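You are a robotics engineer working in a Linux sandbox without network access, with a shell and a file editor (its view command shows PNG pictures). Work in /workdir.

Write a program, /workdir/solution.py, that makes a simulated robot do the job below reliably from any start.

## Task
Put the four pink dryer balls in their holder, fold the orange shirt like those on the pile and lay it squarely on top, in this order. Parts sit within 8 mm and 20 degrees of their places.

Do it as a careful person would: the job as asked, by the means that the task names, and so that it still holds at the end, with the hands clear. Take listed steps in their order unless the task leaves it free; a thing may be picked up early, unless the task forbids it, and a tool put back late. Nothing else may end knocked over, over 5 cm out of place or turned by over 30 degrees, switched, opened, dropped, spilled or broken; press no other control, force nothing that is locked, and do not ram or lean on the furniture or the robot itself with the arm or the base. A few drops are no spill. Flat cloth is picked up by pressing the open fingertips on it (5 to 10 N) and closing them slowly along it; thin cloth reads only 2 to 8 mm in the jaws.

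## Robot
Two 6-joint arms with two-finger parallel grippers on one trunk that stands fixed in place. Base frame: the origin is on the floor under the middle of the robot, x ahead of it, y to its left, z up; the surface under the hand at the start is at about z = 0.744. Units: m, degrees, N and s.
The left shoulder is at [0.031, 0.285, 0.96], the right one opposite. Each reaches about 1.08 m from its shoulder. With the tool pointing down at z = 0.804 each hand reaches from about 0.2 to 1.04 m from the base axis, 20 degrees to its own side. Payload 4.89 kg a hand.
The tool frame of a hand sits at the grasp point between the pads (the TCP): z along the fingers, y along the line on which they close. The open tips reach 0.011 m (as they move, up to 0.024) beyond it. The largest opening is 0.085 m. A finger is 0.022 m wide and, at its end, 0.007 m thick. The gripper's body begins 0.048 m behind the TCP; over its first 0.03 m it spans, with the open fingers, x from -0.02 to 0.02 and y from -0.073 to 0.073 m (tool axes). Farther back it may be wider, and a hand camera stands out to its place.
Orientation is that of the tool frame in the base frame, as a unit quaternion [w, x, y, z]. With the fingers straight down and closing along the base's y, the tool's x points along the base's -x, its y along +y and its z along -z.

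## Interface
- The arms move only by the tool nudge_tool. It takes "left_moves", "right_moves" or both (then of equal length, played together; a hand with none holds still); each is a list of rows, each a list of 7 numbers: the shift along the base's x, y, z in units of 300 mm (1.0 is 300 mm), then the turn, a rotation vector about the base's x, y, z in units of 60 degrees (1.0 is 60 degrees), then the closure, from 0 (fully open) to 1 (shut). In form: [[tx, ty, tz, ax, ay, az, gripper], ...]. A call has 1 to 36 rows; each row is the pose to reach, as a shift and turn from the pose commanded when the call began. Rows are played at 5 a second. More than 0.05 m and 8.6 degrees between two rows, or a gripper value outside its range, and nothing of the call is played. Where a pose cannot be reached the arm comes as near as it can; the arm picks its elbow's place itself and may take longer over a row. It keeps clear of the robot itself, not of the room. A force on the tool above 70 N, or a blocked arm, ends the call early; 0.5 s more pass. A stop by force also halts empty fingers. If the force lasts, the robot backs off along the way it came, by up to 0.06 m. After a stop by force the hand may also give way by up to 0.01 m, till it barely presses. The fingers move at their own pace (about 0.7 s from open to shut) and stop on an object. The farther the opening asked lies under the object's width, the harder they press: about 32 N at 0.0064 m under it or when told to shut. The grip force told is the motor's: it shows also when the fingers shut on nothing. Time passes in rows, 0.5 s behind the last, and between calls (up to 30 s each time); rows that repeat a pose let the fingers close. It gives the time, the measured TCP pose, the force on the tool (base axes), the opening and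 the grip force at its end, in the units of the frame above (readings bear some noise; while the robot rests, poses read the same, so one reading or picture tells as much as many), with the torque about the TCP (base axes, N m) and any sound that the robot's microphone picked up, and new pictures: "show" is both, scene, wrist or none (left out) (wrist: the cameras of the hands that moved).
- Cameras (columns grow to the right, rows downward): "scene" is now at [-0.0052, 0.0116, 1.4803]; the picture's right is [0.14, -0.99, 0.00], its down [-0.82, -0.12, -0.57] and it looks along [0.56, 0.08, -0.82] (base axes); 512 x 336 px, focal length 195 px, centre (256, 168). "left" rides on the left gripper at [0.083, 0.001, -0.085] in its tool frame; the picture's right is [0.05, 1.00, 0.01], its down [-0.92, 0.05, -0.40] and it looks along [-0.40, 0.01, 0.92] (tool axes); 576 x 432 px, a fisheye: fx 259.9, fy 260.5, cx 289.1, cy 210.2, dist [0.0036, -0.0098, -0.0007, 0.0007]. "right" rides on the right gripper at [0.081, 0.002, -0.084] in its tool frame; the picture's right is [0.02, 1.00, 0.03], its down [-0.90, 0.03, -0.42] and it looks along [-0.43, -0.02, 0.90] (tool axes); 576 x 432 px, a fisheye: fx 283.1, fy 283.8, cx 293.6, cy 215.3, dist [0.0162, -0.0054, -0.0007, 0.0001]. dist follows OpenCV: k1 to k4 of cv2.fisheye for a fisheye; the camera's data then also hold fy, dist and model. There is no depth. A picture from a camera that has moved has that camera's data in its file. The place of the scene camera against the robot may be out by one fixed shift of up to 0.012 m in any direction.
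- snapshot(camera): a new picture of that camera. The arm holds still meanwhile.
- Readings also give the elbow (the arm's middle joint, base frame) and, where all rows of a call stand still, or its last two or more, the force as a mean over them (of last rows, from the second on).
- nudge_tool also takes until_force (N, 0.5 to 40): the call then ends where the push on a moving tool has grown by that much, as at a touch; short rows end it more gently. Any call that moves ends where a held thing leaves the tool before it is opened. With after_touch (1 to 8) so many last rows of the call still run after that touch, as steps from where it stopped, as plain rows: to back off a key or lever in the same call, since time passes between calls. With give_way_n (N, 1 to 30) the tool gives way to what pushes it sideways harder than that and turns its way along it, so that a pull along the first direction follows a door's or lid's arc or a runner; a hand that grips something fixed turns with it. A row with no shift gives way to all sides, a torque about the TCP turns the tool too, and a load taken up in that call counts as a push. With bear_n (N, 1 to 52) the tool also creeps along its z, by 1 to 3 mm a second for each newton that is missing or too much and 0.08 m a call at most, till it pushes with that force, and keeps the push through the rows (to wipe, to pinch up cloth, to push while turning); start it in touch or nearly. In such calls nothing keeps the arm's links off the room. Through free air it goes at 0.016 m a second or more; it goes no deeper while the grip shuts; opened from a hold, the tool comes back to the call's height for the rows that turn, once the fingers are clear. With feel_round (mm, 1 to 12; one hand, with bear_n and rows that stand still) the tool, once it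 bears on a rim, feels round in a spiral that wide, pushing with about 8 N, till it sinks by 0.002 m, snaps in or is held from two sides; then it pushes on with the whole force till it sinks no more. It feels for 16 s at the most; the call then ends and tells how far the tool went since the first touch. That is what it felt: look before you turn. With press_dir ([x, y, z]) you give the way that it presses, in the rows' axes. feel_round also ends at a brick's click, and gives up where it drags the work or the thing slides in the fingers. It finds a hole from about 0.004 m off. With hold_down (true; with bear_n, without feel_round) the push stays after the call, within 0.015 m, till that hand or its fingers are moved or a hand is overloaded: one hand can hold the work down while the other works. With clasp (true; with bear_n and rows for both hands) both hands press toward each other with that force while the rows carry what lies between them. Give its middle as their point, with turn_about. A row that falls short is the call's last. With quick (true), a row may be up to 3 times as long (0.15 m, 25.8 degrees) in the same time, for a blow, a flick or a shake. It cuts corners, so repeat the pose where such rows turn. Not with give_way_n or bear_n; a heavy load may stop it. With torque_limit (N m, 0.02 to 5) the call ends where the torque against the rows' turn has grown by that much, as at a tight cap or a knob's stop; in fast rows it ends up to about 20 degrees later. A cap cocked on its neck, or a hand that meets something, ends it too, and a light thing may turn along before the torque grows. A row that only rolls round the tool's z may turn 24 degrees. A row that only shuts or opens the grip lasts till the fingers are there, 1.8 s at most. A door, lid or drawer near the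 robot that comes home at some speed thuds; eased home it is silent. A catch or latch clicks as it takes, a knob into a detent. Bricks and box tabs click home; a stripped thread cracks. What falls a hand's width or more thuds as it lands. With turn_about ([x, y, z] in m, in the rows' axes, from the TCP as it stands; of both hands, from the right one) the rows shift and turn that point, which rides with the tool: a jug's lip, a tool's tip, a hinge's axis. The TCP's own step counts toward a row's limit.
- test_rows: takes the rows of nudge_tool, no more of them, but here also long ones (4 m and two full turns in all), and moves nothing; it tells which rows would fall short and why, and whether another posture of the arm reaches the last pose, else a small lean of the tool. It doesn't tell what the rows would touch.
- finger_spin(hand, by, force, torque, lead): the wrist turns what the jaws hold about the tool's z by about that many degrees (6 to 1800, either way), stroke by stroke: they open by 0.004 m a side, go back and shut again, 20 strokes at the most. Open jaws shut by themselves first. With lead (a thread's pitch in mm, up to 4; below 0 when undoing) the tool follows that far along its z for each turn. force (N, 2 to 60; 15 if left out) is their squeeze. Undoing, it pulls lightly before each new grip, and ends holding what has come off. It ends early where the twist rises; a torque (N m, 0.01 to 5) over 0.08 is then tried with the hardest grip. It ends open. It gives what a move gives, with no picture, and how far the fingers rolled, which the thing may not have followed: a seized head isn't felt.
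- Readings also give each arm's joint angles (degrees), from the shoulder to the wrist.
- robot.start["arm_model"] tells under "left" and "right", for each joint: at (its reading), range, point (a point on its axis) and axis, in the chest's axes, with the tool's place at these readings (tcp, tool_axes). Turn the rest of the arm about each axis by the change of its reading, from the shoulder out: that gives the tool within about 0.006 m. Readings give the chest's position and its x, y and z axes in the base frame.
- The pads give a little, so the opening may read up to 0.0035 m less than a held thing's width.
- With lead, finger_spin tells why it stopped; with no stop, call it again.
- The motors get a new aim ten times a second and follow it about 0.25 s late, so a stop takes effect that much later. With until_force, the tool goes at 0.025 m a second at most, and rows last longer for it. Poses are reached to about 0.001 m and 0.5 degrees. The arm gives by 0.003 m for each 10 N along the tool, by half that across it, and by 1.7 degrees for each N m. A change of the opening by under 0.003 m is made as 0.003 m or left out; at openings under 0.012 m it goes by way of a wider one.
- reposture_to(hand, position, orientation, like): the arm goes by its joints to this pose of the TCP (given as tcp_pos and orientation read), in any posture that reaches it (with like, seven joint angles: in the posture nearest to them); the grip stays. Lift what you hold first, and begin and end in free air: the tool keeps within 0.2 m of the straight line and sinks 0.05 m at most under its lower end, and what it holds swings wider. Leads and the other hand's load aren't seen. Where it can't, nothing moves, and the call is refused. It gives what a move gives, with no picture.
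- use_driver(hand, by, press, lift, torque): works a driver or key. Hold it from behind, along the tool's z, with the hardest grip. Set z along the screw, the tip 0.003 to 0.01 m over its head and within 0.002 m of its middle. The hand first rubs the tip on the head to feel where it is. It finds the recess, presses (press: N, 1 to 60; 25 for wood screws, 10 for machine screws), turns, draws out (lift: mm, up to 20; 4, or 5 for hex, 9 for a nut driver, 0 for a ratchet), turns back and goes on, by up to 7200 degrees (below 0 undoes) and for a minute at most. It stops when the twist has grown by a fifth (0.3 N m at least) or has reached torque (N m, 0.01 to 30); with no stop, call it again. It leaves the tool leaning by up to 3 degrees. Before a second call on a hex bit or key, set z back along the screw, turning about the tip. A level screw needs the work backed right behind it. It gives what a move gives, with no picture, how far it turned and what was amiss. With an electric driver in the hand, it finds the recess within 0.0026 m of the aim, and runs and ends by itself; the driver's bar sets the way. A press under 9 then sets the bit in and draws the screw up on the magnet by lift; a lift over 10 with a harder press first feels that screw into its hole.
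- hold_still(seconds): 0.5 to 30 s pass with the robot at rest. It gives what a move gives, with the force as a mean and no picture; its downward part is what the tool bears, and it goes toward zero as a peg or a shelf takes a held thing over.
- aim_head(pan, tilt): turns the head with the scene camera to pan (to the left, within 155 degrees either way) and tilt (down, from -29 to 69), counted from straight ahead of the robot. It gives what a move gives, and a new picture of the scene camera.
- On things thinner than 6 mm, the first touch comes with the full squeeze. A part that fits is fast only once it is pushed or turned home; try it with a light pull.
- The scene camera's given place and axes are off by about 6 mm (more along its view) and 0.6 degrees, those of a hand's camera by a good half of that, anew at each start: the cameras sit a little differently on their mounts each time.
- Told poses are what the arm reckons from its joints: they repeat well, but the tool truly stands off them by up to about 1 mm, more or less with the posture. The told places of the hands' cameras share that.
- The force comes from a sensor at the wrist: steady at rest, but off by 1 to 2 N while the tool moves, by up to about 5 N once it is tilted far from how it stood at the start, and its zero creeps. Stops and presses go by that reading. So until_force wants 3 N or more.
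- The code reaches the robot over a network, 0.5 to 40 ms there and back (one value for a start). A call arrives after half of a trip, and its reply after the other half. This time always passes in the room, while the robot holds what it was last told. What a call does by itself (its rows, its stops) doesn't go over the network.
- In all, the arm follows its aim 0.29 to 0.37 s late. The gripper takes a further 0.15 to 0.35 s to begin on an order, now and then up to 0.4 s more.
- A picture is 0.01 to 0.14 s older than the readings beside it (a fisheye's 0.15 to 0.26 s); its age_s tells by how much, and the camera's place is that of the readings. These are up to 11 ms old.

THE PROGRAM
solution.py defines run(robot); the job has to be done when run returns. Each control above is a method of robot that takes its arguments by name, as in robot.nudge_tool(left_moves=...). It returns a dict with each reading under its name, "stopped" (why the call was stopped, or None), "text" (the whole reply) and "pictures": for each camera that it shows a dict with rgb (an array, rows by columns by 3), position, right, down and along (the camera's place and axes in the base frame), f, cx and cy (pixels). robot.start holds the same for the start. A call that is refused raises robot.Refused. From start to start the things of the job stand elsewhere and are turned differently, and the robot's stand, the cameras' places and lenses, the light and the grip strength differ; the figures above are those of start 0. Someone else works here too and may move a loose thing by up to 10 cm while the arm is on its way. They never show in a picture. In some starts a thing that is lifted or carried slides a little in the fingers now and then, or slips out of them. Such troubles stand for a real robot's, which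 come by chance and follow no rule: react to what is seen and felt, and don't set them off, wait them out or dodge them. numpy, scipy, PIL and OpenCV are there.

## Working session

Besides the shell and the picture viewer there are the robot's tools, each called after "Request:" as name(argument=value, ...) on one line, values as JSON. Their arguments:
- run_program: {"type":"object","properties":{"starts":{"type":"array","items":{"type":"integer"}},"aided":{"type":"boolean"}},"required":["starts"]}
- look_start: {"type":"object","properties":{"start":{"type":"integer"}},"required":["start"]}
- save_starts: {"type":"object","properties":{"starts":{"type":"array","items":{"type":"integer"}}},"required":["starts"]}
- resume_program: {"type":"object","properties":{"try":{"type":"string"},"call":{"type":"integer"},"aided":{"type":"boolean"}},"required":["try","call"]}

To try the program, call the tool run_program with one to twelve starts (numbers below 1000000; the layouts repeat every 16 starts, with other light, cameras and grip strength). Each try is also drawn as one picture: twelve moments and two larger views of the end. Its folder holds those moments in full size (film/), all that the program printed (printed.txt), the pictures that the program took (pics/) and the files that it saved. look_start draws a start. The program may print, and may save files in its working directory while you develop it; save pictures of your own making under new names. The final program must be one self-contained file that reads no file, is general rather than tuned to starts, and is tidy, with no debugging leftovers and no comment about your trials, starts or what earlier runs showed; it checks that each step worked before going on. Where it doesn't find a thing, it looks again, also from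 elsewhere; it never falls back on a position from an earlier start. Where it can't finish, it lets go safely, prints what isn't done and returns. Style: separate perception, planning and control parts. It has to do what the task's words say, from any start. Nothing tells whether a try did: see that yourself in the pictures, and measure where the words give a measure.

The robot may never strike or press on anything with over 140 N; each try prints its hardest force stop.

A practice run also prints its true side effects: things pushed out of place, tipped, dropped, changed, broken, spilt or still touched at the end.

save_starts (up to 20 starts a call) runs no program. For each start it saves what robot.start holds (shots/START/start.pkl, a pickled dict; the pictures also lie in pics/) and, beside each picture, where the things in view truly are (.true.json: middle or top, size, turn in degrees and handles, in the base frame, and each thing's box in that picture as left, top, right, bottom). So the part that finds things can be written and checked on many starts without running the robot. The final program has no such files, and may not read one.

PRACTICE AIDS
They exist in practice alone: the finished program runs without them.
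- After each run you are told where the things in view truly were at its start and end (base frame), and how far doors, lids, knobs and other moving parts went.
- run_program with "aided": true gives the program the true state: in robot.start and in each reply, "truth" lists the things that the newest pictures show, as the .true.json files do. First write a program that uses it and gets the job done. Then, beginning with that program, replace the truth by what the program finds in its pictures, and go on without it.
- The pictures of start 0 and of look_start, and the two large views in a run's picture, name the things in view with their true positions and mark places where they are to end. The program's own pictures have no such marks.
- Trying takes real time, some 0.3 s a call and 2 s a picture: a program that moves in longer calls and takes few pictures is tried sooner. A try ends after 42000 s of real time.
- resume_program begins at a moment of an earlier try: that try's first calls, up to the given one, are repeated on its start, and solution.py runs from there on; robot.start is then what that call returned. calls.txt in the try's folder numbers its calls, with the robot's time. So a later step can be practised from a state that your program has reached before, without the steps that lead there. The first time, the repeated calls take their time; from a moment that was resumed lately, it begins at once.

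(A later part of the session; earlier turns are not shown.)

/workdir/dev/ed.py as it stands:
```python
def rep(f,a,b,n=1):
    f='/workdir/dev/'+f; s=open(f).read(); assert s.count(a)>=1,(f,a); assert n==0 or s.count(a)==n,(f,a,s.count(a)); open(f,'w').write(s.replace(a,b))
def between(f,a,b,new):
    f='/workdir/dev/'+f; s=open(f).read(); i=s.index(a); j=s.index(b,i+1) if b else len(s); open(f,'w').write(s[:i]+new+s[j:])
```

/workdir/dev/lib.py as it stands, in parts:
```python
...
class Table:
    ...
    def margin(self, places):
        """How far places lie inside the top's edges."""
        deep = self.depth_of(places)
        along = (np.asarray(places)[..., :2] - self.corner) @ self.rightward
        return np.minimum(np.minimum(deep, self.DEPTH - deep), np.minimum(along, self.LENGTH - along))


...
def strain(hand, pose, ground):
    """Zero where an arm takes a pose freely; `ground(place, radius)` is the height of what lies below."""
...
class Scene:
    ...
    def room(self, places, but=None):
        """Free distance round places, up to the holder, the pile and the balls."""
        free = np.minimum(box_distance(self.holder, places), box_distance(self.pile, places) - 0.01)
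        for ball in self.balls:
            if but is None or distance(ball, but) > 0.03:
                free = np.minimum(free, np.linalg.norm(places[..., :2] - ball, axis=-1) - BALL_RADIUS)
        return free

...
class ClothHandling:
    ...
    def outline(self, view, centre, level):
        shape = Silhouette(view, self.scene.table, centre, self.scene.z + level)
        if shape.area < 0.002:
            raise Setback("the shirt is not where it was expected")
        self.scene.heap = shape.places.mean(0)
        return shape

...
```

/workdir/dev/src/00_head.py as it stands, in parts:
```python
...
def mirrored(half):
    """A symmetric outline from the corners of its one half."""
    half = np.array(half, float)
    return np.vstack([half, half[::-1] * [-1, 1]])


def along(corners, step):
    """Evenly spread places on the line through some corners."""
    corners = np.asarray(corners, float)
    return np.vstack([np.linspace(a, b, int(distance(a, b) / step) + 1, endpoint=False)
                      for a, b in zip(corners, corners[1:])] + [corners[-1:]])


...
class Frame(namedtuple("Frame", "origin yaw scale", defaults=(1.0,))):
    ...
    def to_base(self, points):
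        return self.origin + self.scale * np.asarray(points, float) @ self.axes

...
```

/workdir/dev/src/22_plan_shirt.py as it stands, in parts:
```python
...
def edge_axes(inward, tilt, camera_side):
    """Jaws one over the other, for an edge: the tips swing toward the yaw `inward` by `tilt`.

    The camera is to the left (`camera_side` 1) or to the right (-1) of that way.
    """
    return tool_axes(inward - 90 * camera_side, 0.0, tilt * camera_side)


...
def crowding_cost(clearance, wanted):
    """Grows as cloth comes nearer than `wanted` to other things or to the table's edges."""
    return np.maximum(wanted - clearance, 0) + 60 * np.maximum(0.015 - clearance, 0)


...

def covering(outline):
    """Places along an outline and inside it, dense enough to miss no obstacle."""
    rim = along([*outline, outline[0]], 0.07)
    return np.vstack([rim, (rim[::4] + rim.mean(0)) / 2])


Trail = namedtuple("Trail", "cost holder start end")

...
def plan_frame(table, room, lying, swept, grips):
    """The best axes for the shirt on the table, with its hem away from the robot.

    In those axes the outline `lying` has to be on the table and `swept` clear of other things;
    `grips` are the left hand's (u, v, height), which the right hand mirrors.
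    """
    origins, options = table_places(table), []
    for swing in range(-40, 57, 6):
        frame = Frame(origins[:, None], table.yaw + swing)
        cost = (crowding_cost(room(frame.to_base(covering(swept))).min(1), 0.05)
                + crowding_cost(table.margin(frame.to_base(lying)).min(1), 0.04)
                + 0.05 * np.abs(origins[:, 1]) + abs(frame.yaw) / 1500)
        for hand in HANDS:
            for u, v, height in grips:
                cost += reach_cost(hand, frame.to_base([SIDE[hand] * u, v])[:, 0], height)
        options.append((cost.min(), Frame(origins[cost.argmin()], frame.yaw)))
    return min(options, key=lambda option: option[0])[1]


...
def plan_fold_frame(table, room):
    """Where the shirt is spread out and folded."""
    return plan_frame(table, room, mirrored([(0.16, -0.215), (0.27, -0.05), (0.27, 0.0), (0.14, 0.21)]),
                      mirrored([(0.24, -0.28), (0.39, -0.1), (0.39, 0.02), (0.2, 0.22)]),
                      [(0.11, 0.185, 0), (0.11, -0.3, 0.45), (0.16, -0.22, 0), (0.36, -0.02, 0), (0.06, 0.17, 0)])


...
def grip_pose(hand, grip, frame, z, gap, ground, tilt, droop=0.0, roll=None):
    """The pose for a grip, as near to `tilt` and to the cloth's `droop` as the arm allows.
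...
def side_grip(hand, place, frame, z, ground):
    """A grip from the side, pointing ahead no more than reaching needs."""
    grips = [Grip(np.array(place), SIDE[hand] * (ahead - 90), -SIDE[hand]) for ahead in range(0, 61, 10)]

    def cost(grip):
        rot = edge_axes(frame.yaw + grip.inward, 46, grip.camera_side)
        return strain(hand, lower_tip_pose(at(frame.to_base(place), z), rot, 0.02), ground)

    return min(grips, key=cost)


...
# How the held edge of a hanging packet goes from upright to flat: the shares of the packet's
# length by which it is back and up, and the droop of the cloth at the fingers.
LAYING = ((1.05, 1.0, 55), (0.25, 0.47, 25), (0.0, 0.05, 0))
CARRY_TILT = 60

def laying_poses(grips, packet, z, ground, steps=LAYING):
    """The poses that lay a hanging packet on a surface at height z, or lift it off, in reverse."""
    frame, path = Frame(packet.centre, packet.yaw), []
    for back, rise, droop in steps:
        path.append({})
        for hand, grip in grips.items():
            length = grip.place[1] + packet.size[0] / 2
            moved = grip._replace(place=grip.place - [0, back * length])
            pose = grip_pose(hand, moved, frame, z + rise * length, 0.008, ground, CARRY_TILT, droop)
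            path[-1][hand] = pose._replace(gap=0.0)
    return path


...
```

```bash
cd /workdir/dev && cat build.py debug.py exp/pre.py ed.py lay.py t6.py; cat util.py
```

```text
import glob,sys,os
os.chdir('/workdir/dev')
def lib(): return ''.join(open(f).read() for f in sorted(glob.glob('src/*.py')))
if __name__=='__main__':
    s=lib(); open('lib.py','w').write(s)
    if len(sys.argv)>1:
        if sys.argv[1]=='final': s=s.rstrip()+'\n'
        else:
            import time; s+=f'\n_DEADLINE={time.time()+60*float(os.environ.get("MIN",60))}\n'+open('debug.py').read()
            for a in sys.argv[1:]:
                if a!='dbg': s+='\n'+open(f'exp/{a}.py').read()
        compile(s,'s','exec'); open('../solution.py','w').write(s)
# ---- development logging (not part of the final program)
import time as _time, pickle as _pickle, sys as _sys
_T0=_time.time()
class _Spy:
    def __init__(s,r):
        s._r=r; s.n=0; s.start=r.start; s.Refused=r.Refused; s.truth=r.start.get('truth'); s.t=r.start.get('t',0); s.log=[]; s.shirt=None; s.cpu=_time.process_time()
    def __getattr__(s,name):
        f=getattr(s._r,name)
        def g(**kw):
            cpu=_time.process_time()-s.cpu
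            if _time.time()>_DEADLINE: raise SystemExit('development deadline')
            r=f(**kw); s.n+=1
            fr=_sys._getframe(1); who=[]
            while fr and len(who)<3:
                if fr.f_code.co_name not in('_play','move','<genexpr>','<listcomp>','look','travel','_go','g'): who.append(fr.f_code.co_name)
                fr=fr.f_back
            who='<'.join(who)
            if 't' in r:
                hs=[h for h in HANDS if h+'_moves' in kw]
                print(f"[{s.n}] {who} rows={len(kw[hs[0]+'_moves']) if hs else name}{'q' if kw.get('quick') else ''} dt={r['t']-s.t:.1f} t={r['t']:.1f} real={_time.time()-_T0:.0f}"+(f" cpu={cpu:.1f}" if cpu>.15 else ''),
                      *[f"{h[0]}:{np.round(r[h+'_tcp_pos'],3).tolist()} F{r[h+'_wrist_force']} g{r[h+'_finger_gap']*1000:.1f}".replace(', ',',') for h in hs], 'STOP '+str(r['stopped']) if r['stopped'] else '',flush=True)
                extra=[l for l in r['text'].split('\n') if not l.startswith(('t:','left_','right_','chest','head pan','left joints','right joints'))]
                if extra: print('     TEXT',' | '.join(extra)[:400])
                s.t=r['t']
            if r.get('truth'):
                s.truth=r['truth']
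                for t in s.truth:
                    if 'orange' in t['name']: s.shirt=t
            for c,p in (r.get('pictures') or {}).items():
                _pickle.dump({'pic':p,'truth':r.get('truth'),'who':who},open(f'v{s.n:03d}_{c}.pkl','wb'))
            s.cpu=_time.process_time()
            return r
        return g
def _shirt(robot,tag=''):
    robot.snapshot(camera='scene'); t=robot.shirt
    if t: print('   SHIRT',tag,robot.n,{k:t.get(k) for k in('centre','top_z','own_corners','neck','lies_open')},flush=True)
    return t
import builtins as _b
_LOG=open('log.txt','w')
def print(*a,**k):
    _b.print(*a,file=_LOG,flush=True)
import os
START=int(os.getcwd().split('start')[-1].split('_')[0]) if 'start' in os.getcwd() else -1
def _save(sc): _pickle.dump({k:(v.__dict__ if k=='table' else tuple(v) if isinstance(v,Box) else v) for k,v in sc.__dict__.items() if k!='rig'},open('scene.pkl','wb'))
def _restore(rig,run):
    sc=Scene(rig); d=_pickle.load(open(f'/workdir/runs/{run}/scene.pkl','rb')); sc.__dict__.update(d)
    sc.table=Table(d['table']['corner'],d['table']['yaw'],d['table']['z']); sc.holder=Box(*d['holder']); sc.pile=Box(*d['pile']); return sc
def _begin(robot):
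    robot=_Spy(robot); rig=Rig(robot); sc=Scene(rig)
    sc.survey(); BallStowing(rig,sc).run(); _save(sc); print('BALLS DONE',robot.n); return robot,rig,sc
def _mirror(P):
    P=np.array(P,float); return np.vstack([P,P[::-1]*[-1,1]])
def rep(f,a,b,n=1):
    f='/workdir/dev/'+f; s=open(f).read(); assert s.count(a)>=1,(f,a); assert n==0 or s.count(a)==n,(f,a,s.count(a)); open(f,'w').write(s.replace(a,b))
def between(f,a,b,new):
    f='/workdir/dev/'+f; s=open(f).read(); i=s.index(a); j=s.index(b,i+1) if b else len(s); open(f,'w').write(s[:i]+new+s[j:])
import glob,os; from util import *; from lib import *
def layouts():
    L={}
    for r in sorted(glob.glob('/workdir/runs/00[567]_*')):
        if os.path.exists(r+'/scene.pkl'): L[int(r.split('start')[1])]=scene(r.split('/')[-1])
    for s,sc in L.items():
        t=max([t for t in truth(s) if 'folded' in t['name']],key=lambda t:t['centre'][2]); c=np.array(t['corners'])[:,:2]
        n=[yaw_of((c[i]+c[(i+1)%4])/2-c.mean(0)) for i in range(4)]
        known={0:-42,1:-62,10:31,15:-41,2:2,3:-60,4:-53,5:-12,7:-53,8:24,11:-5,13:38,14:-42,9:10,6:-71,12:-4}.get(s)
        if known is None: known=yaw_of(c.mean(0)-t['centre'][:2])
        sc.pile=Box(c.mean(0),np.array([.172,.172]),min(n,key=lambda a:abs(wrap(a-known))))
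    return dict(sorted(L.items()))
if __name__=='__main__':
  for s,sc in layouts().items():
    P=Frame(sc.pile.centre,sc.pile.yaw)
    print(s,sc.pile.centre.round(2),'yaw',round(P.yaw),'tab',round(sc.table.yaw),*[f"{h[0]} out={outward_yaw(h,P.origin):.0f} abc="+str([round(distance(ARM_BASE[h][:2],P.to_base([SIDE[h]*.065,v])),3) for v in(-.06,0,.05)]) for h in HANDS],'holder',P.to_local(sc.holder.centre).round(2))
  for z in(0.075,0.15,0.25):
    print(z,[(l,max([round(r,3) for r in np.arange(.8,1.2,.005) if reaches('left',*tips_pose(at(ARM_BASE['left'][:2]+r*heading(-60),.74+z),tool_axes(outward_yaw('left',ARM_BASE['left'][:2]+r*heading(-60)),l),0)[:2],0.006)]).item()) for l in(20,30,40,50,60,70)])
import time,cv2; from lay import *
ims=[]
def ang(p): return round(np.degrees(np.arcsin(abs(p.rot[2,1]))))
for s,sc in layouts().items():
    t0=time.time(); T=sc.table; G=plan_fold_frame(T,sc.room); C=plan_cuff_frame(T,sc.room); t1=time.time()-t0
    pk_=Box(G.to_base([0,.107]),np.array([.176,.18]),G.yaw); F=Frame(pk_.centre,G.yaw)
    hf={h:plan_half_fold(h,G,SIDE[h]*.065,-.137,.157,sc.z,sc.ground) for h in HANDS}
    gr={h:side_grip(h,(SIDE[h]*.052,.05),F,sc.z,sc.ground) for h in HANDS}
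    tg=sc.pile._replace(size=pk_.size); c=laying_cost(gr,tg,sc.z+.072,sc.ground)
    def rpt(gr,a,b,z):
        P=sum(plan_carry(gr,a,sc.z,b,z,sc.ground),[]); return f"strain {max(strain(h,p,sc.ground) for q in P for h,p in q.items()):.3f} jump {max(np.linalg.norm(turn_between(a[h].rot,b[h].rot)) for a,b in zip(P[2:-4],P[3:-3]) for h in a):.0f} end {[ang(p) for p in P[-1].values()]}"
    txt=f"{s} G{G.origin.round(2)} {G.yaw:.0f} hem{[round(distance(ARM_BASE[h][:2],G.to_base([SIDE[h]*.11,.185])),2) for h in HANDS]} hf{[(int(hf[h].grip.camera_side*SIDE[h]),round(float(max(strain(h,p,sc.ground) for p in hf[h].path)),3)) for h in HANDS]} in{[int(g.inward) for g in gr.values()]} c={c:.2f} "
    so=None
    if c>.33:
        so=plan_stopover(T,sc.room,sc.ground,pk_,tg,gr,'right'); txt+=f'stop{so.centre.round(2)} {so.yaw:.0f} '+rpt(gr,pk_,so,sc.z)+' | '+rpt({'right':collar_grip('right',so,.05,tg)},so,tg,sc.z+.072)
    else: txt+=rpt(gr,pk_,tg,sc.z+.072)
    print(txt,f't={t1:.1f}/{time.time()-t0:.1f}')
    im=np.full((270,410,3),255,np.uint8); px=lambda P:np.round(np.stack([205-P[...,1]*220,265-P[...,0]*220],-1)).astype(np.int32)
    poly=lambda P,c:cv2.polylines(im,[px(np.array(P))],True,c,1,cv2.LINE_AA)
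    box=lambda b:Frame(b.centre,b.yaw).to_base(mirrored([(.5,-.5),(.5,.5),(.1,.4)])*b.size[::-1])
    poly([T.corner,T.corner+.72*T.inward,T.corner+.72*T.inward+1.38*T.rightward,T.corner+1.38*T.rightward],(0,0,0)); poly(box(sc.pile),(0,150,0)); poly(box(sc.holder),(0,150,150))
    poly(G.to_base(mirrored([NECK_POINT,(.14,-.13),(.395,-.045),(.395,.005),ARMPIT,HEM_CORNER])),(255,100,0)); poly(C.to_base(mirrored([(.39,0),ARMPIT,HEM_CORNER])),(200,200,200))
    if so: poly(box(so),(255,0,0))
    for h in HANDS: cv2.circle(im,tuple(px(ARM_BASE[h]).tolist()),8,(0,0,255),1)
    ims.append(label(im,str(s)))
grid(ims,4)
import json,numpy as np,pickle
from PIL import Image
def load(path):
    path=path.replace('.png','')
    d=json.load(open(path+'.json')); d['rgb']=np.array(Image.open(path+'.png').convert('RGB')); return d
def truth(s):
    T={}
    for c in ['scene','left','right']:
        for t in json.load(open(f'/workdir/shots/{s}/pics/000_{c}.true.json'))['things']: T[(t['name'],tuple(t['centre']))]=t
    return list(T.values())
def start(s): return pickle.load(open(f'/workdir/shots/{s}/start.pkl','rb'))
def grid(ims,cols,out='/workdir/pics/m.png'):
    h=max(i.shape[0] for i in ims);w=max(i.shape[1] for i in ims)
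    M=np.zeros(((len(ims)+cols-1)//cols*h,cols*w,3),np.uint8)
    for k,i in enumerate(ims):
        if i.ndim==2: i=np.dstack([i]*3)
        M[k//cols*h:k//cols*h+i.shape[0],k%cols*w:k%cols*w+i.shape[1]]=i
    Image.fromarray(M).save(out)
import glob
def pk(run,pat='*'):
    return sorted(glob.glob(f'/workdir/runs/{run}/v{pat}.pkl'))
def pv(f): return pickle.load(open(f,'rb'))
def label(im,t):
    import cv2
    im=np.ascontiguousarray(im).copy(); cv2.putText(im,t,(3,14),0,.45,(0,0,0),3); cv2.putText(im,t,(3,14),0,.45,(255,255,0),1); return im
def up(im): return np.ascontiguousarray(np.swapaxes(im,0,1)[::-1,::-1])
def scene(run):
    import lib
    sc=lib.Scene(None); d=pickle.load(open(f'/workdir/runs/{run}/scene.pkl','rb')); sc.__dict__.update(d)
    sc.table=lib.Table(d['table']['corner'],d['table']['yaw'],d['table']['z']); sc.holder=lib.Box(*d['holder']); sc.pile=lib.Box(*d['pile']); return sc
def shirt(d):
    r=[t for t in d['truth'] or [] if 'orange' in t['name']]; return r[0] if r else None
def inframe(v,F,z,u0,u1,v0,v1,cell,lines=0.05):
    "picture in the shirt's axes: hem up, +u left"
    import cv2
    U,V=np.meshgrid(np.arange(u1,u0,-cell),np.arange(v1,v0,-cell)); P=F._replace(scale=1).to_base(np.dstack([U,V]))
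    im=cv2.remap(v.rgb,v.project(np.dstack([P,np.full(U.shape,z)])).astype(np.float32),None,cv2.INTER_CUBIC)
    im=np.clip(im*(225/max(np.percentile(im[...,0],60),40)),0,255).astype(np.uint8)
    px=lambda p:np.round((np.array([u1,v1])-p)/cell).astype(int)
    if lines:
        for a in np.arange(-.5,.5,lines):
            for b in np.arange(-.5,.5,lines): cv2.circle(im,tuple(px(np.array([a,b])).tolist()),2 if abs(a)<1e-6 or abs(b)<1e-6 else 1,(0,0,255),-1)
    return im,px
def views(r): return [f for f in pk(r) if 'scene' not in f and pv(f)['who'].startswith('view<')]
```

```bash
cd /workdir/dev && cat mock.py sheet.py tops.py zoom.py t5.py exp/e8.py; ls /workdir/runs | tr '\n' ' '; nproc
```

```text
"kinematic dry run with replayed pictures"
import numpy as np, pickle
from scipy.spatial.transform import Rotation as R
import lib
class Mock:
    class Refused(Exception): pass
    def __init__(s,poses,pics):
        s.p={h:list(poses[h]) for h in poses}; s.pics=pics; s.t=0; s.start=s.read()
    def read(s):
        d={'t':s.t,'stopped':None,'text':'','pictures':{}}
        for h,(p,r,g) in s.p.items():
            q=R.from_matrix(r).as_quat(); d[h+'_tcp_pos']=list(p); d[h+'_orientation']=[q[3],*q[:3]]; d[h+'_finger_gap']=max(g,0.004); d[h+'_wrist_force']=[0,0,0]
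        return d
    def nudge_tool(s,**k):
        for h in s.p:
            if h+'_moves' in k:
                p,r,g=s.p[h]; bad=None; low=9
                for row in k[h+'_moves']:
                    s.p[h]=[p+0.3*np.array(row[:3]),R.from_rotvec(60*np.array(row[3:6]),degrees=True).as_matrix()@r,(1-row[6])*.085]
                    a=lib.posture(h,*s.p[h][:2]); low=min(low,a.wrist[2])
                    if not lib.reaches(h,*s.p[h][:2],0.003): bad=np.round(a[:4],2)
                if bad is not None or low<0.84: print('   BAD',h,bad,round(low,3),s.p[h][0].round(3))
                n=len(k[h+'_moves'])
        s.t+=n*.2+.5; return s.read()
    def snapshot(s,camera): return {'pictures':{camera:s.pics(camera,s.p)}}
    def aim_head(s,**k): d=s.read(); d['pictures']={'scene':s.pics('scene',s.p)}; return d
    def test_rows(s,**k): return {'text':''}
"sheet.py out-scale cols first-call cams run..."
import sys,cv2; from util import *
sc=float(sys.argv[1]); cols=int(sys.argv[2]); who=sys.argv[3].split(','); ims=[]
for r in sys.argv[4:]:
    k=0
    for f in pk(r):
        d=pv(f); tag=d['who']+' '+f
        if any(all(x in tag for x in w.split('+')) for w in who):
            im=d['pic']['rgb']; 
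            if 'scene' not in f: im=im[::-1,::-1]
            ims.append(label(cv2.resize(im,None,fx=sc,fy=sc,interpolation=cv2.INTER_AREA),r.split('start')[-1]+' '+f.split('/')[-1][1:-4])); k+=1
    if len(sys.argv)>5 and k>cols//2:
        while len(ims)%cols: ims.append(ims[-1]*0)
grid(ims,cols)
"tops.py cell halfwidth halfheight first:last run... : top views, one row per run"
import sys,cv2; from util import *; from lib import *
cell,hw,hh=map(float,sys.argv[1:4]); sl=slice(*[int(x) if x else None for x in sys.argv[4].split(':')]); rows=[]
for r in sys.argv[5:]:
    sc=scene(r); ims=[]
    fs=[f for f in pk(r) if 'scene' not in f and pv(f)['who'].startswith('view<')][sl]
    for f in fs:
        d=pv(f); v=View(d['pic']); S=Silhouette(v,sc.table,v.pos[:2],sc.z+.004)
        if not S.area: continue
        c=(S.places.min(0)+S.places.max(0))/2; H=max(hw,hh); G=Grid(c,H,cell); im=v.from_above(v.rgb,G,sc.z+.004); t=shirt(d)
        if t:
            for i,p in enumerate(t['own_corners']+[t['neck']]): cv2.circle(im,tuple(G.to_cells(p[:2]).astype(int).tolist()),3,[(255,0,0),(0,200,0),(0,0,255),(0,0,0),(255,255,255)][i],1)
        im=up(im); a,b=int((H-hh)/cell),int((H-hw)/cell); im=im[a:len(im)-a,b:len(im)-b]
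        im=np.clip(im*(225/np.percentile(im[...,0],60)),0,255).astype(np.uint8)
        ims.append(label(im,r.split('start')[-1]+' '+f.split('/')[-1][1:6]))
    rows.append(ims)
n=max(map(len,rows)); w=int(2*hw/cell); per=max(1,1700//(n*w))
grid([i for r in rows if r for i in r+[r[0]*0]*(n-len(r))],n*per)
"zoom.py cols size run:call ... : crops round the orange shirt"
import sys,cv2; from util import *; from lib import *
ims=[]; N=int(sys.argv[2])
for a in sys.argv[3:]:
    r,cs=a.split(':')
    for c in cs.split(','):
        f=pk(r,f'{int(c):03d}*')[0] if int(c)>=0 else [x for x in pk(r) if 'scene' not in x][int(c)]; v=View(pv(f)['pic']); o=outlines(v.colour('orange')*(v.hsv[...,1]>.55))[0]; x,y,w,h=cv2.boundingRect(o); s=max(w,h)*1.45
        im=cv2.resize(cv2.getRectSubPix(v.rgb,(int(s),int(s)),(x+w/2,y+h/2)),(N,N),interpolation=cv2.INTER_CUBIC)
        if 'scene' not in f: im=im[::-1,::-1]
        im=np.clip(im*(190/np.percentile(im[N//3:-N//3,N//3:-N//3,0],80)),0,255).astype(np.uint8)
        ims.append(label(im,r+' '+f.split('/')[-1][1:-4]))
grid(ims,int(sys.argv[1]))
import cv2; from util import *; from lib import *
ims=[]
for s,k in [(s,1) for s in(0,2,3,4,5,6,7,8,9,10,13)]+[(0,3),(7,3),(8,3),(6,3)]:
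    r=f'007_start{s}'; sc=scene(r); v=View(pv(views(r)[k])['pic']); S=Silhouette(v,sc.table,v.pos[:2],sc.z+.004); H=find_hem(S,-15)
    F,N,m=find_body(S,H); v2=View(pv(views(r)[2])['pic']) if k==1 else v
    im,px=inframe(v,F,sc.z+.004,-.16,.16,-.21,-.06,.001,0)
    for p in mirrored(NECKLINE): cv2.circle(im,tuple(px(F._replace(scale=1).to_local(N.to_base(p))).tolist()),1,(0,0,255),-1)
    c=[find_collar(w,sc.z+.006,F.to_base([0,-.177]),F.yaw+180)[0] for w in(v,v2)]
    ims.append(label(im,f'{s} s{F.scale:.2f} n{N.scale:.2f} m{m.mean()*1e3:.1f}/{m.max()*1e3:.1f} c{c[0]:.2f}/{c[1]:.2f}'))
grid(ims,5)
for r,c,z in(('009_start8',2,0),('009_start8',24,.072),('010_start8',24,0),('010_start8',45,.072),('008_start8',21,0),('008_start8',45,.072)):
    sc=scene('007_start8'); v=View(pv(pk(r,f'{c:03d}*')[0])['pic']); S=Silhouette(v,sc.table,v.pos[:2],sc.z+z+.014); B=S.rectangle(0)
    print(r,c,[round(float(find_collar(v,sc.z+z+.02,edge_middle(Box(B.centre,np.roll(B.size,k),B.yaw+90*k),1),B.yaw+90*k)[0]),3) for k in range(4)])
VG,PHI=0.05,45
def run(robot):
    try: _run(robot)
    except Stuck as e: print('STUCK',e)
def _peek(rig,hand,target,yaw,dist=0.3,lean=45):
    rot=tool_axes(yaw,lean); view=rot@np.array([-.4,0,.92]); view=turn(at(left_of(heading(yaw)),0),12)@view
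    return Pose(target-dist*view-rot@[0.082,0,-0.085],rot,FULL_GAP)
def _run(robot):
    robot=_Spy(robot); rig=Rig(robot); sc=_restore(rig,'007_start8'); U=Unfolding(rig,sc)
    def rows(P): return {h+'_moves':[[*((p.pos-rig.aim[h].pos)/.3).tolist(),*(turn_between(rig.aim[h].rot,p.rot)/60).tolist(),float(1-p.gap/FULL_GAP)] for p in ps] for h,ps in P.items()}
    for tilt in (10,30,48,62):
        for gap in (0,0.06):
            r=robot._r.test_rows(**rows({h:[tips_pose(np.array([.65,SIDE[h]*d,.9]),edge_axes(-90*SIDE[h],tilt,-SIDE[h]),gap) for d in np.arange(.15,0.005,-.01)] for h in HANDS})); print(tilt,gap,r if tilt==10 else r['text'][:330])
    print(robot._r.test_rows(left_moves=[[0,0,.1,0,0,0,0]]))
    h='right'; pile=Box(np.array([0.497,-0.55]),np.array([.17,.165]),22.8)
    def packet(c,z,yaw):
        rig.travel({h:viewpoint(h,at(c,z),0.29,slant=0.05)._replace(gap=FULL_GAP),'left':U.aside('left')},sc.z+.18,pause(2))
        S=Silhouette(rig.look(h),sc.table,c,z+0.014); B=S.rectangle(yaw); print('PACKET',B,box_distance(B,S.outline).max()); _shirt(robot); return S,B
    S,B=packet(np.array([.79,.015]),sc.z,-6); F=Frame(B.centre,B.yaw); loc=F.to_local(S.places)
    band=loc[np.abs(loc[:,1]-VG)<.01,0]; us={'left':band.max(),'right':band.min()}; depth=0.038
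    U.scoop({h:(F.to_base([us[h],VG]),F.yaw-90*SIDE[h],edge_axes(F.yaw-90*SIDE[h],48,-SIDE[h])) for h in HANDS},[0.078,0.06,0.042,0.024],depth)
    snap=lambda:[robot.snapshot(camera=c) for c in HANDS]
    snap(); g={h:rig.gap(h) for h in HANDS}
    def both(F,v,height,tilt,phi,out=0,gap=None):
        P={}
        for h in HANDS:
            rot=turn(at(-F.axes[0],0),phi)@edge_axes(F.yaw-90*SIDE[h],tilt if h=='left' else 10,-SIDE[h]); tip=at(F.to_base([us[h]+SIDE[h]*(out-depth),v]),sc.z+height)
            P[h]=lower_tip_pose(tip,leaned(h,tip,rot).rot,gap or g[h])._replace(gap=gap or 0.0)
        return P
    T=Frame(np.array([.55,-.15]),-30); mid=lambda s:Frame(F.origin+s*(T.origin-F.origin),F.yaw+s*(T.yaw-F.yaw))
    rig.move(Leg(both(F,VG-0.02,0.07,55,PHI/2),SLOW),Leg(both(F,VG-0.08,0.16,60,PHI),SLOW),Leg(both(F,VG-0.1,0.25,60,PHI),SLOW)); snap()
    rig.move(*[Leg(both(mid(s),VG-0.1-0.04*s,0.25,60,PHI)) for s in (1-np.cos(np.linspace(0,np.pi,26)[1:]))/2],Leg(both(T,VG-0.14,0.142,60,PHI),SLOW)); snap()
    rig.move(Leg(both(T,VG-0.04,0.067,60,PHI/2),0.08),Leg(both(T,VG,0.006,60,0),0.08)); snap()
    rig.move(Leg(both(T,VG,0.006,60,0,0,0.04),0.03),pause(1),Leg(both(T,VG,0.03,60,0,0.045,0.04),0.06)); snap()
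    S,B=packet(T.origin,sc.z,T.yaw); F=Frame(B.centre,B.yaw); T=Frame(pile.centre,pile.yaw); side=1; depth=0.05
    U.scoop({h:(edge_middle(B,1),B.yaw+180,edge_axes(B.yaw+180,48,side))},[0.085,0.065,0.045,0.024],depth)
    robot.snapshot(camera=h); g=rig.gap(h); vg=B.size[0]/2-depth
    def one(F,v,height,tilt,gap=None): return lower_tip_pose(at(F.to_base([0,v]),sc.z+height),edge_axes(F.yaw+180,tilt,side),gap or g)._replace(gap=gap or 0.0)
    rig.move(Leg({h:one(F,vg-.02,.07,45)},SLOW),Leg({h:one(F,vg-.09,.14,10)},SLOW),Leg({h:one(F,vg-.1,.24,0)},SLOW)); robot.snapshot(camera=h)
    rig.move(Leg({h:one(T,-.09,.24,0),'left':_peek(rig,'left',at(T.origin,sc.z+.1),outward_yaw('left',T.origin)-10,0.4,35)},0.15,eased=True),Leg({h:one(T,-.09,.2,0)},SLOW)); snap()
    rig.move(Leg({h:one(T,vg-.035,.14,45)},0.08),Leg({h:one(T,vg,.08,64)},0.08)); snap()
    rig.move(Leg({h:one(T,vg,.08,64,.04)},0.03),pause(1),Leg({h:one(T,vg+.07,.085,64,.04)},0.06)); snap()
    packet(pile.centre,sc.z+PILE_HEIGHT,pile.yaw)
    rig.move(Leg({'left':_peek(rig,'left',at(T.origin,sc.z+.1),outward_yaw('left',T.origin)-10,0.36,35),'right':Pose(rig.aim['right'].pos+[0,-.15,0])},BRISK),pause(2)); robot.snapshot(camera='left')
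002_start1 003_start0 004_start0 004_start1 004_start15 005_start0 005_start1 005_start10 005_start12 005_start15 005_start2 005_start3 005_start4 005_start5 005_start6 005_start7 005_start8 006_start0 006_start1 006_start11 006_start13 006_start14 006_start15 006_start2 006_start3 006_start4 006_start5 006_start6 006_start9 007_start0 007_start10 007_start13 007_start15 007_start2 007_start3 007_start4 007_start5 007_start6 007_start7 007_start8 007_start9 008_start8 009_start8 010_start8 2
```

```bash
cd /workdir/dev && python3 build.py && python3 t6.py
```

```text
0 G[0.68 0.16] -24 hem[0.86, 0.84] hf[(-1, 0.0), (1, 0.0)] in[-90, 90] c=0.29 strain 0.000 jump 30 end [45, 60] t=0.8/1.5
1 G[ 0.66 -0.41] 19 hem[1.0, 0.82] hf[(1, 0.0), (-1, 0.0)] in[-90, 90] c=3.48 stop[ 0.58 -0.35] -23 strain 0.000 jump 15 end [52, 52] | strain 0.000 jump 2 end [60] t=0.8/1.0
2 G[0.69 0.12] -20 hem[0.88, 0.85] hf[(-1, 0.0), (1, 0.0)] in[-90, 90] c=0.13 strain 0.000 jump 20 end [60, 60] t=0.8/0.9
3 G[0.64 0.27] -31 hem[0.81, 0.85] hf[(-1, 0.0), (1, 0.0)] in[-90, 30] c=0.25 strain 0.000 jump 35 end [49, 52] t=0.8/1.3
4 G[0.75 0.19] 3 hem[0.88, 1.02] hf[(-1, 0.0), (1, 0.0)] in[-90, 70] c=0.97 stop[ 0.66 -0.07] -27 strain 0.000 jump 6 end [52, 52] | strain 0.000 jump 2 end [60] t=0.8/1.1
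5 G[0.81 0.13] -9 hem[0.97, 1.0] hf[(-1, 0.0), (1, 0.0)] in[-70, 80] c=0.13 strain 0.000 jump 10 end [60, 60] t=0.8/1.0
6 G[0.66 0.2 ] -30 hem[0.84, 0.83] hf[(-1, 0.0), (1, 0.0)] in[-90, 90] c=2.72 stop[0.39 0.01] -71 strain 0.000 jump 5 end [52, 55] | strain 0.000 jump 0 end [60] t=0.8/1.4
7 G[0.65 0.18] -32 hem[0.84, 0.8] hf[(-1, 0.0), (1, 0.0)] in[-90, 50] c=0.92 stop[ 0.48 -0.05] -64 strain 0.000 jump 10 end [52, 52] | strain 0.000 jump 1 end [60] t=0.8/1.3
8 G[0.67 0.  ] 1 hem[0.85, 0.86] hf[(1, 0.0), (1, 0.0)] in[-90, 90] c=0.13 strain 0.000 jump 20 end [60, 60] t=0.8/0.9
9 G[0.77 0.08] -8 hem[0.95, 0.95] hf[(-1, 0.0), (1, 0.0)] in[-80, 90] c=0.13 strain 0.000 jump 19 end [60, 60] t=0.8/0.9
10 G[0.69 0.15] -26 hem[0.88, 0.84] hf[(-1, 0.0), (1, 0.0)] in[-90, 90] c=0.13 strain 0.000 jump 24 end [60, 60] t=0.8/0.9
11 G[0.74 0.11] -4 hem[0.9, 0.95] hf[(-1, 0.0), (1, 0.0)] in[-90, 90] c=0.13 strain 0.000 jump 19 end [60, 60] t=0.8/0.9
12 G[0.74 0.21] 4 hem[0.87, 1.02] hf[(-1, 0.0), (1, 0.0)] in[-90, 70] c=0.25 strain 0.000 jump 5 end [49, 60] t=0.8/0.9
13 G[0.67 0.05] -10 hem[0.86, 0.84] hf[(-1, 0.0), (1, 0.0)] in[-90, 90] c=0.13 strain 0.000 jump 18 end [60, 60] t=0.8/0.9
14 G[0.77 0.17] -30 hem[0.96, 0.91] hf[(-1, 0.0), (1, 0.0)] in[-70, 40] c=0.22 strain 0.000 jump 21 end [51, 60] t=0.7/1.3
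15 G[0.77 0.35] -40 hem[0.92, 0.96] hf[(-1, 0.0), (1, 0.0)] in[-60, 40] c=0.13 strain 0.000 jump 27 end [60, 60] t=0.8/1.3
```

View /workdir/pics/m.png

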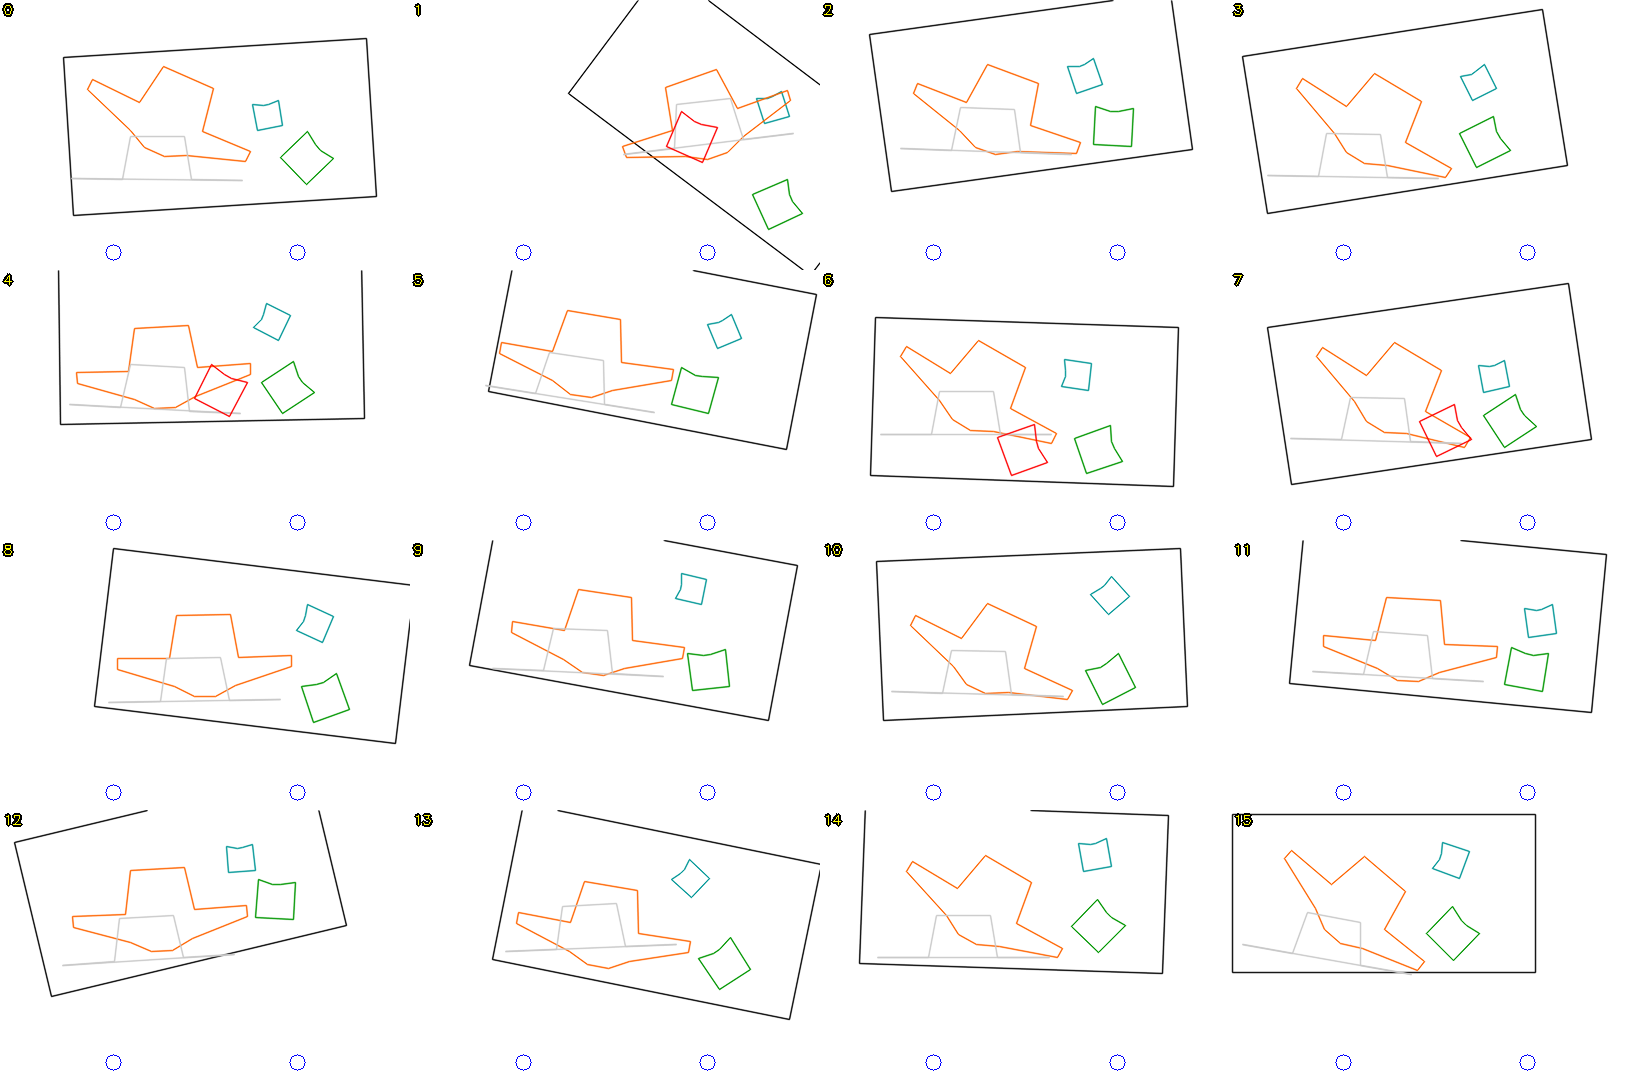

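```bash
cd /workdir/dev && python3 - <<'E'
from ed import *
f='src/22_plan_shirt.py'
between(f,'def covering(outline):','Trail = ','''def covering(outline):
    """Places along a symmetric outline and inside it, dense enough to miss no obstacle."""
    rim = along([*outline, outline[0]], 0.07)
    return np.vstack([rim, rim[::2] * [0.8, 0.5] + rim.mean(0) / 2])


''')
rep(f,"cost = (crowding_cost(room(frame.to_base(covering(swept))).min(1), 0.05)","cost = (3 * crowding_cost(room(frame.to_base(covering(swept))).min(1), 0.04)")
rep(f,"mirrored([(0.16, -0.215), (0.27, -0.05), (0.27, 0.0), (0.14, 0.21)])","mirrored([(0.06, -0.2), (0.16, -0.16), (0.27, -0.05), (0.27, 0.0), (0.14, 0.21)])")
rep(f,'''# length by which it is back and up, and the droop of the cloth at the fingers.
LAYING = ((1.05, 1.0, 55), (0.25, 0.47, 25), (0.0, 0.05, 0))
CARRY_TILT = 60''','''# length by which it is back and up, the tilt of the fingers and the droop of the cloth at them.
LAYING = ((1.05, 1.0, 54, 45), (0.25, 0.47, 58, 25), (0.0, 0.05, 60, 0))''')
rep(f,"for back, rise, droop in steps:","for back, rise, tilt, droop in steps:")
rep(f,"ground, CARRY_TILT, droop)","ground, tilt, droop)")
between(f,'''    def cost(grip):
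        rot = edge_axes(frame.yaw + grip.inward, 46''','    return min(grips, key=cost)','''    def cost(grip):
        pose = grip_pose(hand, grip, frame, z, 0.02, ground, 48)
        return 30 * strain(hand, pose, ground) - abs(pose.rot[2, 1]) + abs(pose.rot[2, 0]) - abs(grip.inward) / 300

''')
E
python3 build.py && python3 t6.py
```

```text
0 G[0.64 0.12] -30 hem[0.85, 0.77] hf[(-1, 0.0), (1, 0.0)] in[-90, 90] c=0.29 strain 0.000 jump 30 end [45, 60] t=0.9/1.3
1 G[ 0.75 -0.22] 1 hem[1.02, 0.88] hf[(1, 0.0), (-1, 0.0)] in[-70, 90] c=3.18 stop[ 0.64 -0.34] -32 strain 0.000 jump 10 end [52, 52] | strain 0.000 jump 2 end [60] t=0.9/1.2
2 G[0.67 0.12] -26 hem[0.87, 0.81] hf[(-1, 0.0), (1, 0.0)] in[-90, 90] c=0.13 strain 0.000 jump 1 end [60, 60] t=0.9/1.0
3 G[0.64 0.27] -31 hem[0.81, 0.85] hf[(-1, 0.0), (1, 0.0)] in[-90, 90] c=0.47 stop[0.49 0.06] -47 strain 0.000 jump 1 end [52, 52] | strain 0.000 jump 1 end [60] t=0.9/1.1
4 G[0.76 0.13] -33 hem[0.96, 0.87] hf[(-1, 0.0), (1, 0.0)] in[-60, 90] c=0.46 stop[ 0.66 -0.07] -65 strain 0.000 jump 6 end [52, 52] | strain 0.000 jump 1 end [60] t=0.9/1.2
5 G[0.79 0.15] -15 hem[0.96, 0.98] hf[(-1, 0.0), (1, 0.0)] in[-70, 90] c=0.13 strain 0.000 jump 5 end [60, 60] t=0.9/1.1
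6 G[0.67 0.18] -30 hem[0.86, 0.83] hf[(-1, 0.0), (1, 0.0)] in[-90, 90] c=2.73 stop[0.47 0.05] -71 strain 0.000 jump 3 end [52, 55] | strain 0.000 jump 0 end [60] t=0.9/1.5
7 G[0.65 0.16] -32 hem[0.85, 0.79] hf[(-1, 0.0), (1, 0.0)] in[-90, 90] c=0.60 stop[ 0.48 -0.05] -64 strain 0.000 jump 2 end [52, 52] | strain 0.000 jump 1 end [60] t=0.9/1.1
8 G[0.67 0.  ] 1 hem[0.85, 0.86] hf[(1, 0.0), (1, 0.0)] in[-90, 90] c=0.13 strain 0.000 jump 1 end [60, 60] t=0.9/1.0
9 G[0.77 0.06] -32 hem[0.99, 0.85] hf[(-1, 0.0), (1, 0.0)] in[-60, 90] c=0.13 strain 0.000 jump 9 end [60, 60] t=0.9/1.1
10 G[0.67 0.13] -26 hem[0.87, 0.82] hf[(-1, 0.0), (1, 0.0)] in[-90, 90] c=0.13 strain 0.000 jump 3 end [60, 60] t=0.9/1.0
11 G[0.72 0.12] -10 hem[0.89, 0.92] hf[(-1, 0.0), (1, 0.0)] in[-90, 90] c=0.13 strain 0.000 jump 0 end [60, 60] t=0.9/1.0
12 G[0.72 0.2 ] -20 hem[0.89, 0.92] hf[(-1, 0.0), (1, 0.0)] in[-90, 90] c=0.25 strain 0.000 jump 1 end [49, 60] t=0.9/1.0
13 G[0.67 0.05] -10 hem[0.86, 0.84] hf[(-1, 0.0), (1, 0.0)] in[-90, 90] c=0.13 strain 0.000 jump 2 end [60, 60] t=0.9/1.0
14 G[0.73 0.16] -36 hem[0.93, 0.84] hf[(-1, 0.0), (1, 0.0)] in[-70, 80] c=0.22 strain 0.000 jump 19 end [51, 60] t=1.0/1.2
15 G[0.71 0.35] -40 hem[0.86, 0.92] hf[(-1, 0.0), (1, 0.0)] in[-70, 90] c=0.13 strain 0.000 jump 5 end [60, 60] t=0.9/1.1
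```

View /workdir/pics/m.png

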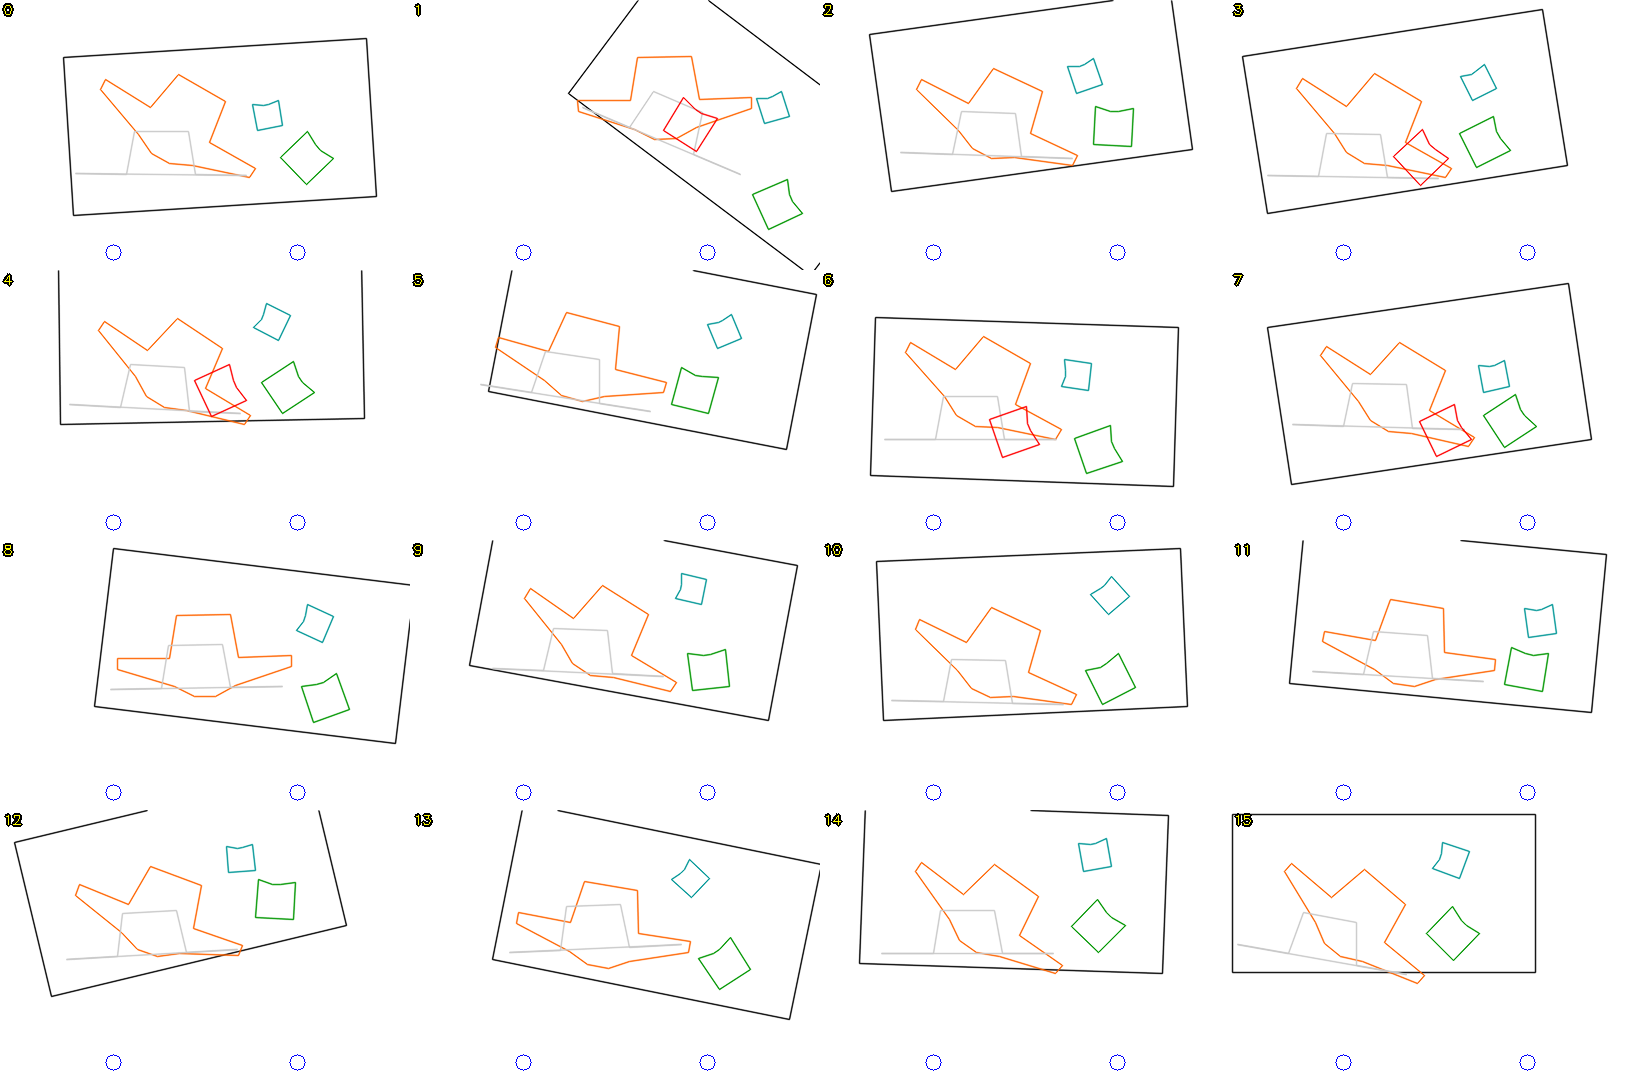

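```bash
cd /workdir/dev && python3 - <<'E'
from ed import *
f='src/22_plan_shirt.py'
rep(f,"cost = (3 * crowding_cost(room(frame.to_base(covering(swept))).min(1), 0.04)","cost = (crowding_cost(room(frame.to_base(covering(swept))).min(1), 0.05)\n                + 0.7 * np.maximum(0.01 - table.margin(frame.to_base(swept)).min(1), 0)")
E
python3 build.py && python3 t6.py
```

```text
0 G[0.68 0.16] -24 hem[0.86, 0.84] hf[(-1, 0.0), (1, 0.0)] in[-90, 90] c=0.29 strain 0.000 jump 28 end [45, 60] t=0.9/1.4
1 G[ 0.74 -0.24] 1 hem[1.02, 0.87] hf[(1, 0.0), (-1, 0.0)] in[-70, 90] c=3.18 stop[ 0.64 -0.34] -32 strain 0.000 jump 10 end [52, 52] | strain 0.000 jump 2 end [60] t=0.9/1.2
2 G[0.69 0.12] -20 hem[0.88, 0.85] hf[(-1, 0.0), (1, 0.0)] in[-90, 90] c=0.13 strain 0.000 jump 1 end [60, 60] t=0.9/1.0
3 G[0.64 0.27] -31 hem[0.81, 0.85] hf[(-1, 0.0), (1, 0.0)] in[-90, 90] c=0.47 stop[0.49 0.06] -47 strain 0.000 jump 1 end [52, 52] | strain 0.000 jump 1 end [60] t=0.9/1.0
4 G[0.76 0.13] -33 hem[0.96, 0.87] hf[(-1, 0.0), (1, 0.0)] in[-60, 90] c=0.46 stop[ 0.66 -0.07] -65 strain 0.000 jump 6 end [52, 52] | strain 0.000 jump 1 end [60] t=0.9/1.2
5 G[0.79 0.13] -15 hem[0.97, 0.97] hf[(-1, 0.0), (1, 0.0)] in[-70, 90] c=0.13 strain 0.000 jump 5 end [60, 60] t=0.9/1.0
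6 G[0.66 0.2 ] -30 hem[0.84, 0.83] hf[(-1, 0.0), (1, 0.0)] in[-90, 90] c=2.73 stop[0.39 0.01] -71 strain 0.000 jump 2 end [52, 55] | strain 0.000 jump 0 end [60] t=0.9/1.5
7 G[0.69 0.19] -32 hem[0.87, 0.84] hf[(-1, 0.0), (1, 0.0)] in[-90, 90] c=0.60 stop[ 0.56 -0.03] -44 strain 0.000 jump 1 end [52, 55] | strain 0.000 jump 1 end [60] t=0.9/1.1
8 G[0.67 0.  ] -5 hem[0.87, 0.84] hf[(1, 0.0), (1, 0.0)] in[-90, 90] c=0.13 strain 0.000 jump 1 end [60, 60] t=0.9/1.0
9 G[0.76 0.1 ] -14 hem[0.94, 0.92] hf[(-1, 0.0), (1, 0.0)] in[-80, 90] c=0.13 strain 0.000 jump 6 end [60, 60] t=0.9/1.0
10 G[0.67 0.13] -26 hem[0.87, 0.82] hf[(-1, 0.0), (1, 0.0)] in[-90, 90] c=0.13 strain 0.000 jump 3 end [60, 60] t=0.9/1.0
11 G[0.72 0.12] -10 hem[0.89, 0.92] hf[(-1, 0.0), (1, 0.0)] in[-90, 90] c=0.13 strain 0.000 jump 0 end [60, 60] t=0.9/1.0
12 G[0.72 0.2 ] -20 hem[0.89, 0.92] hf[(-1, 0.0), (1, 0.0)] in[-90, 90] c=0.25 strain 0.000 jump 1 end [49, 60] t=0.9/1.0
13 G[0.67 0.05] -10 hem[0.86, 0.84] hf[(-1, 0.0), (1, 0.0)] in[-90, 90] c=0.13 strain 0.000 jump 2 end [60, 60] t=0.9/1.0
14 G[0.73 0.16] -36 hem[0.93, 0.84] hf[(-1, 0.0), (1, 0.0)] in[-70, 80] c=0.22 strain 0.000 jump 19 end [51, 60] t=0.9/1.1
15 G[0.69 0.03] -10 hem[0.88, 0.85] hf[(-1, 0.0), (1, 0.0)] in[-90, 90] c=0.13 strain 0.000 jump 4 end [60, 60] t=0.9/1.2
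```

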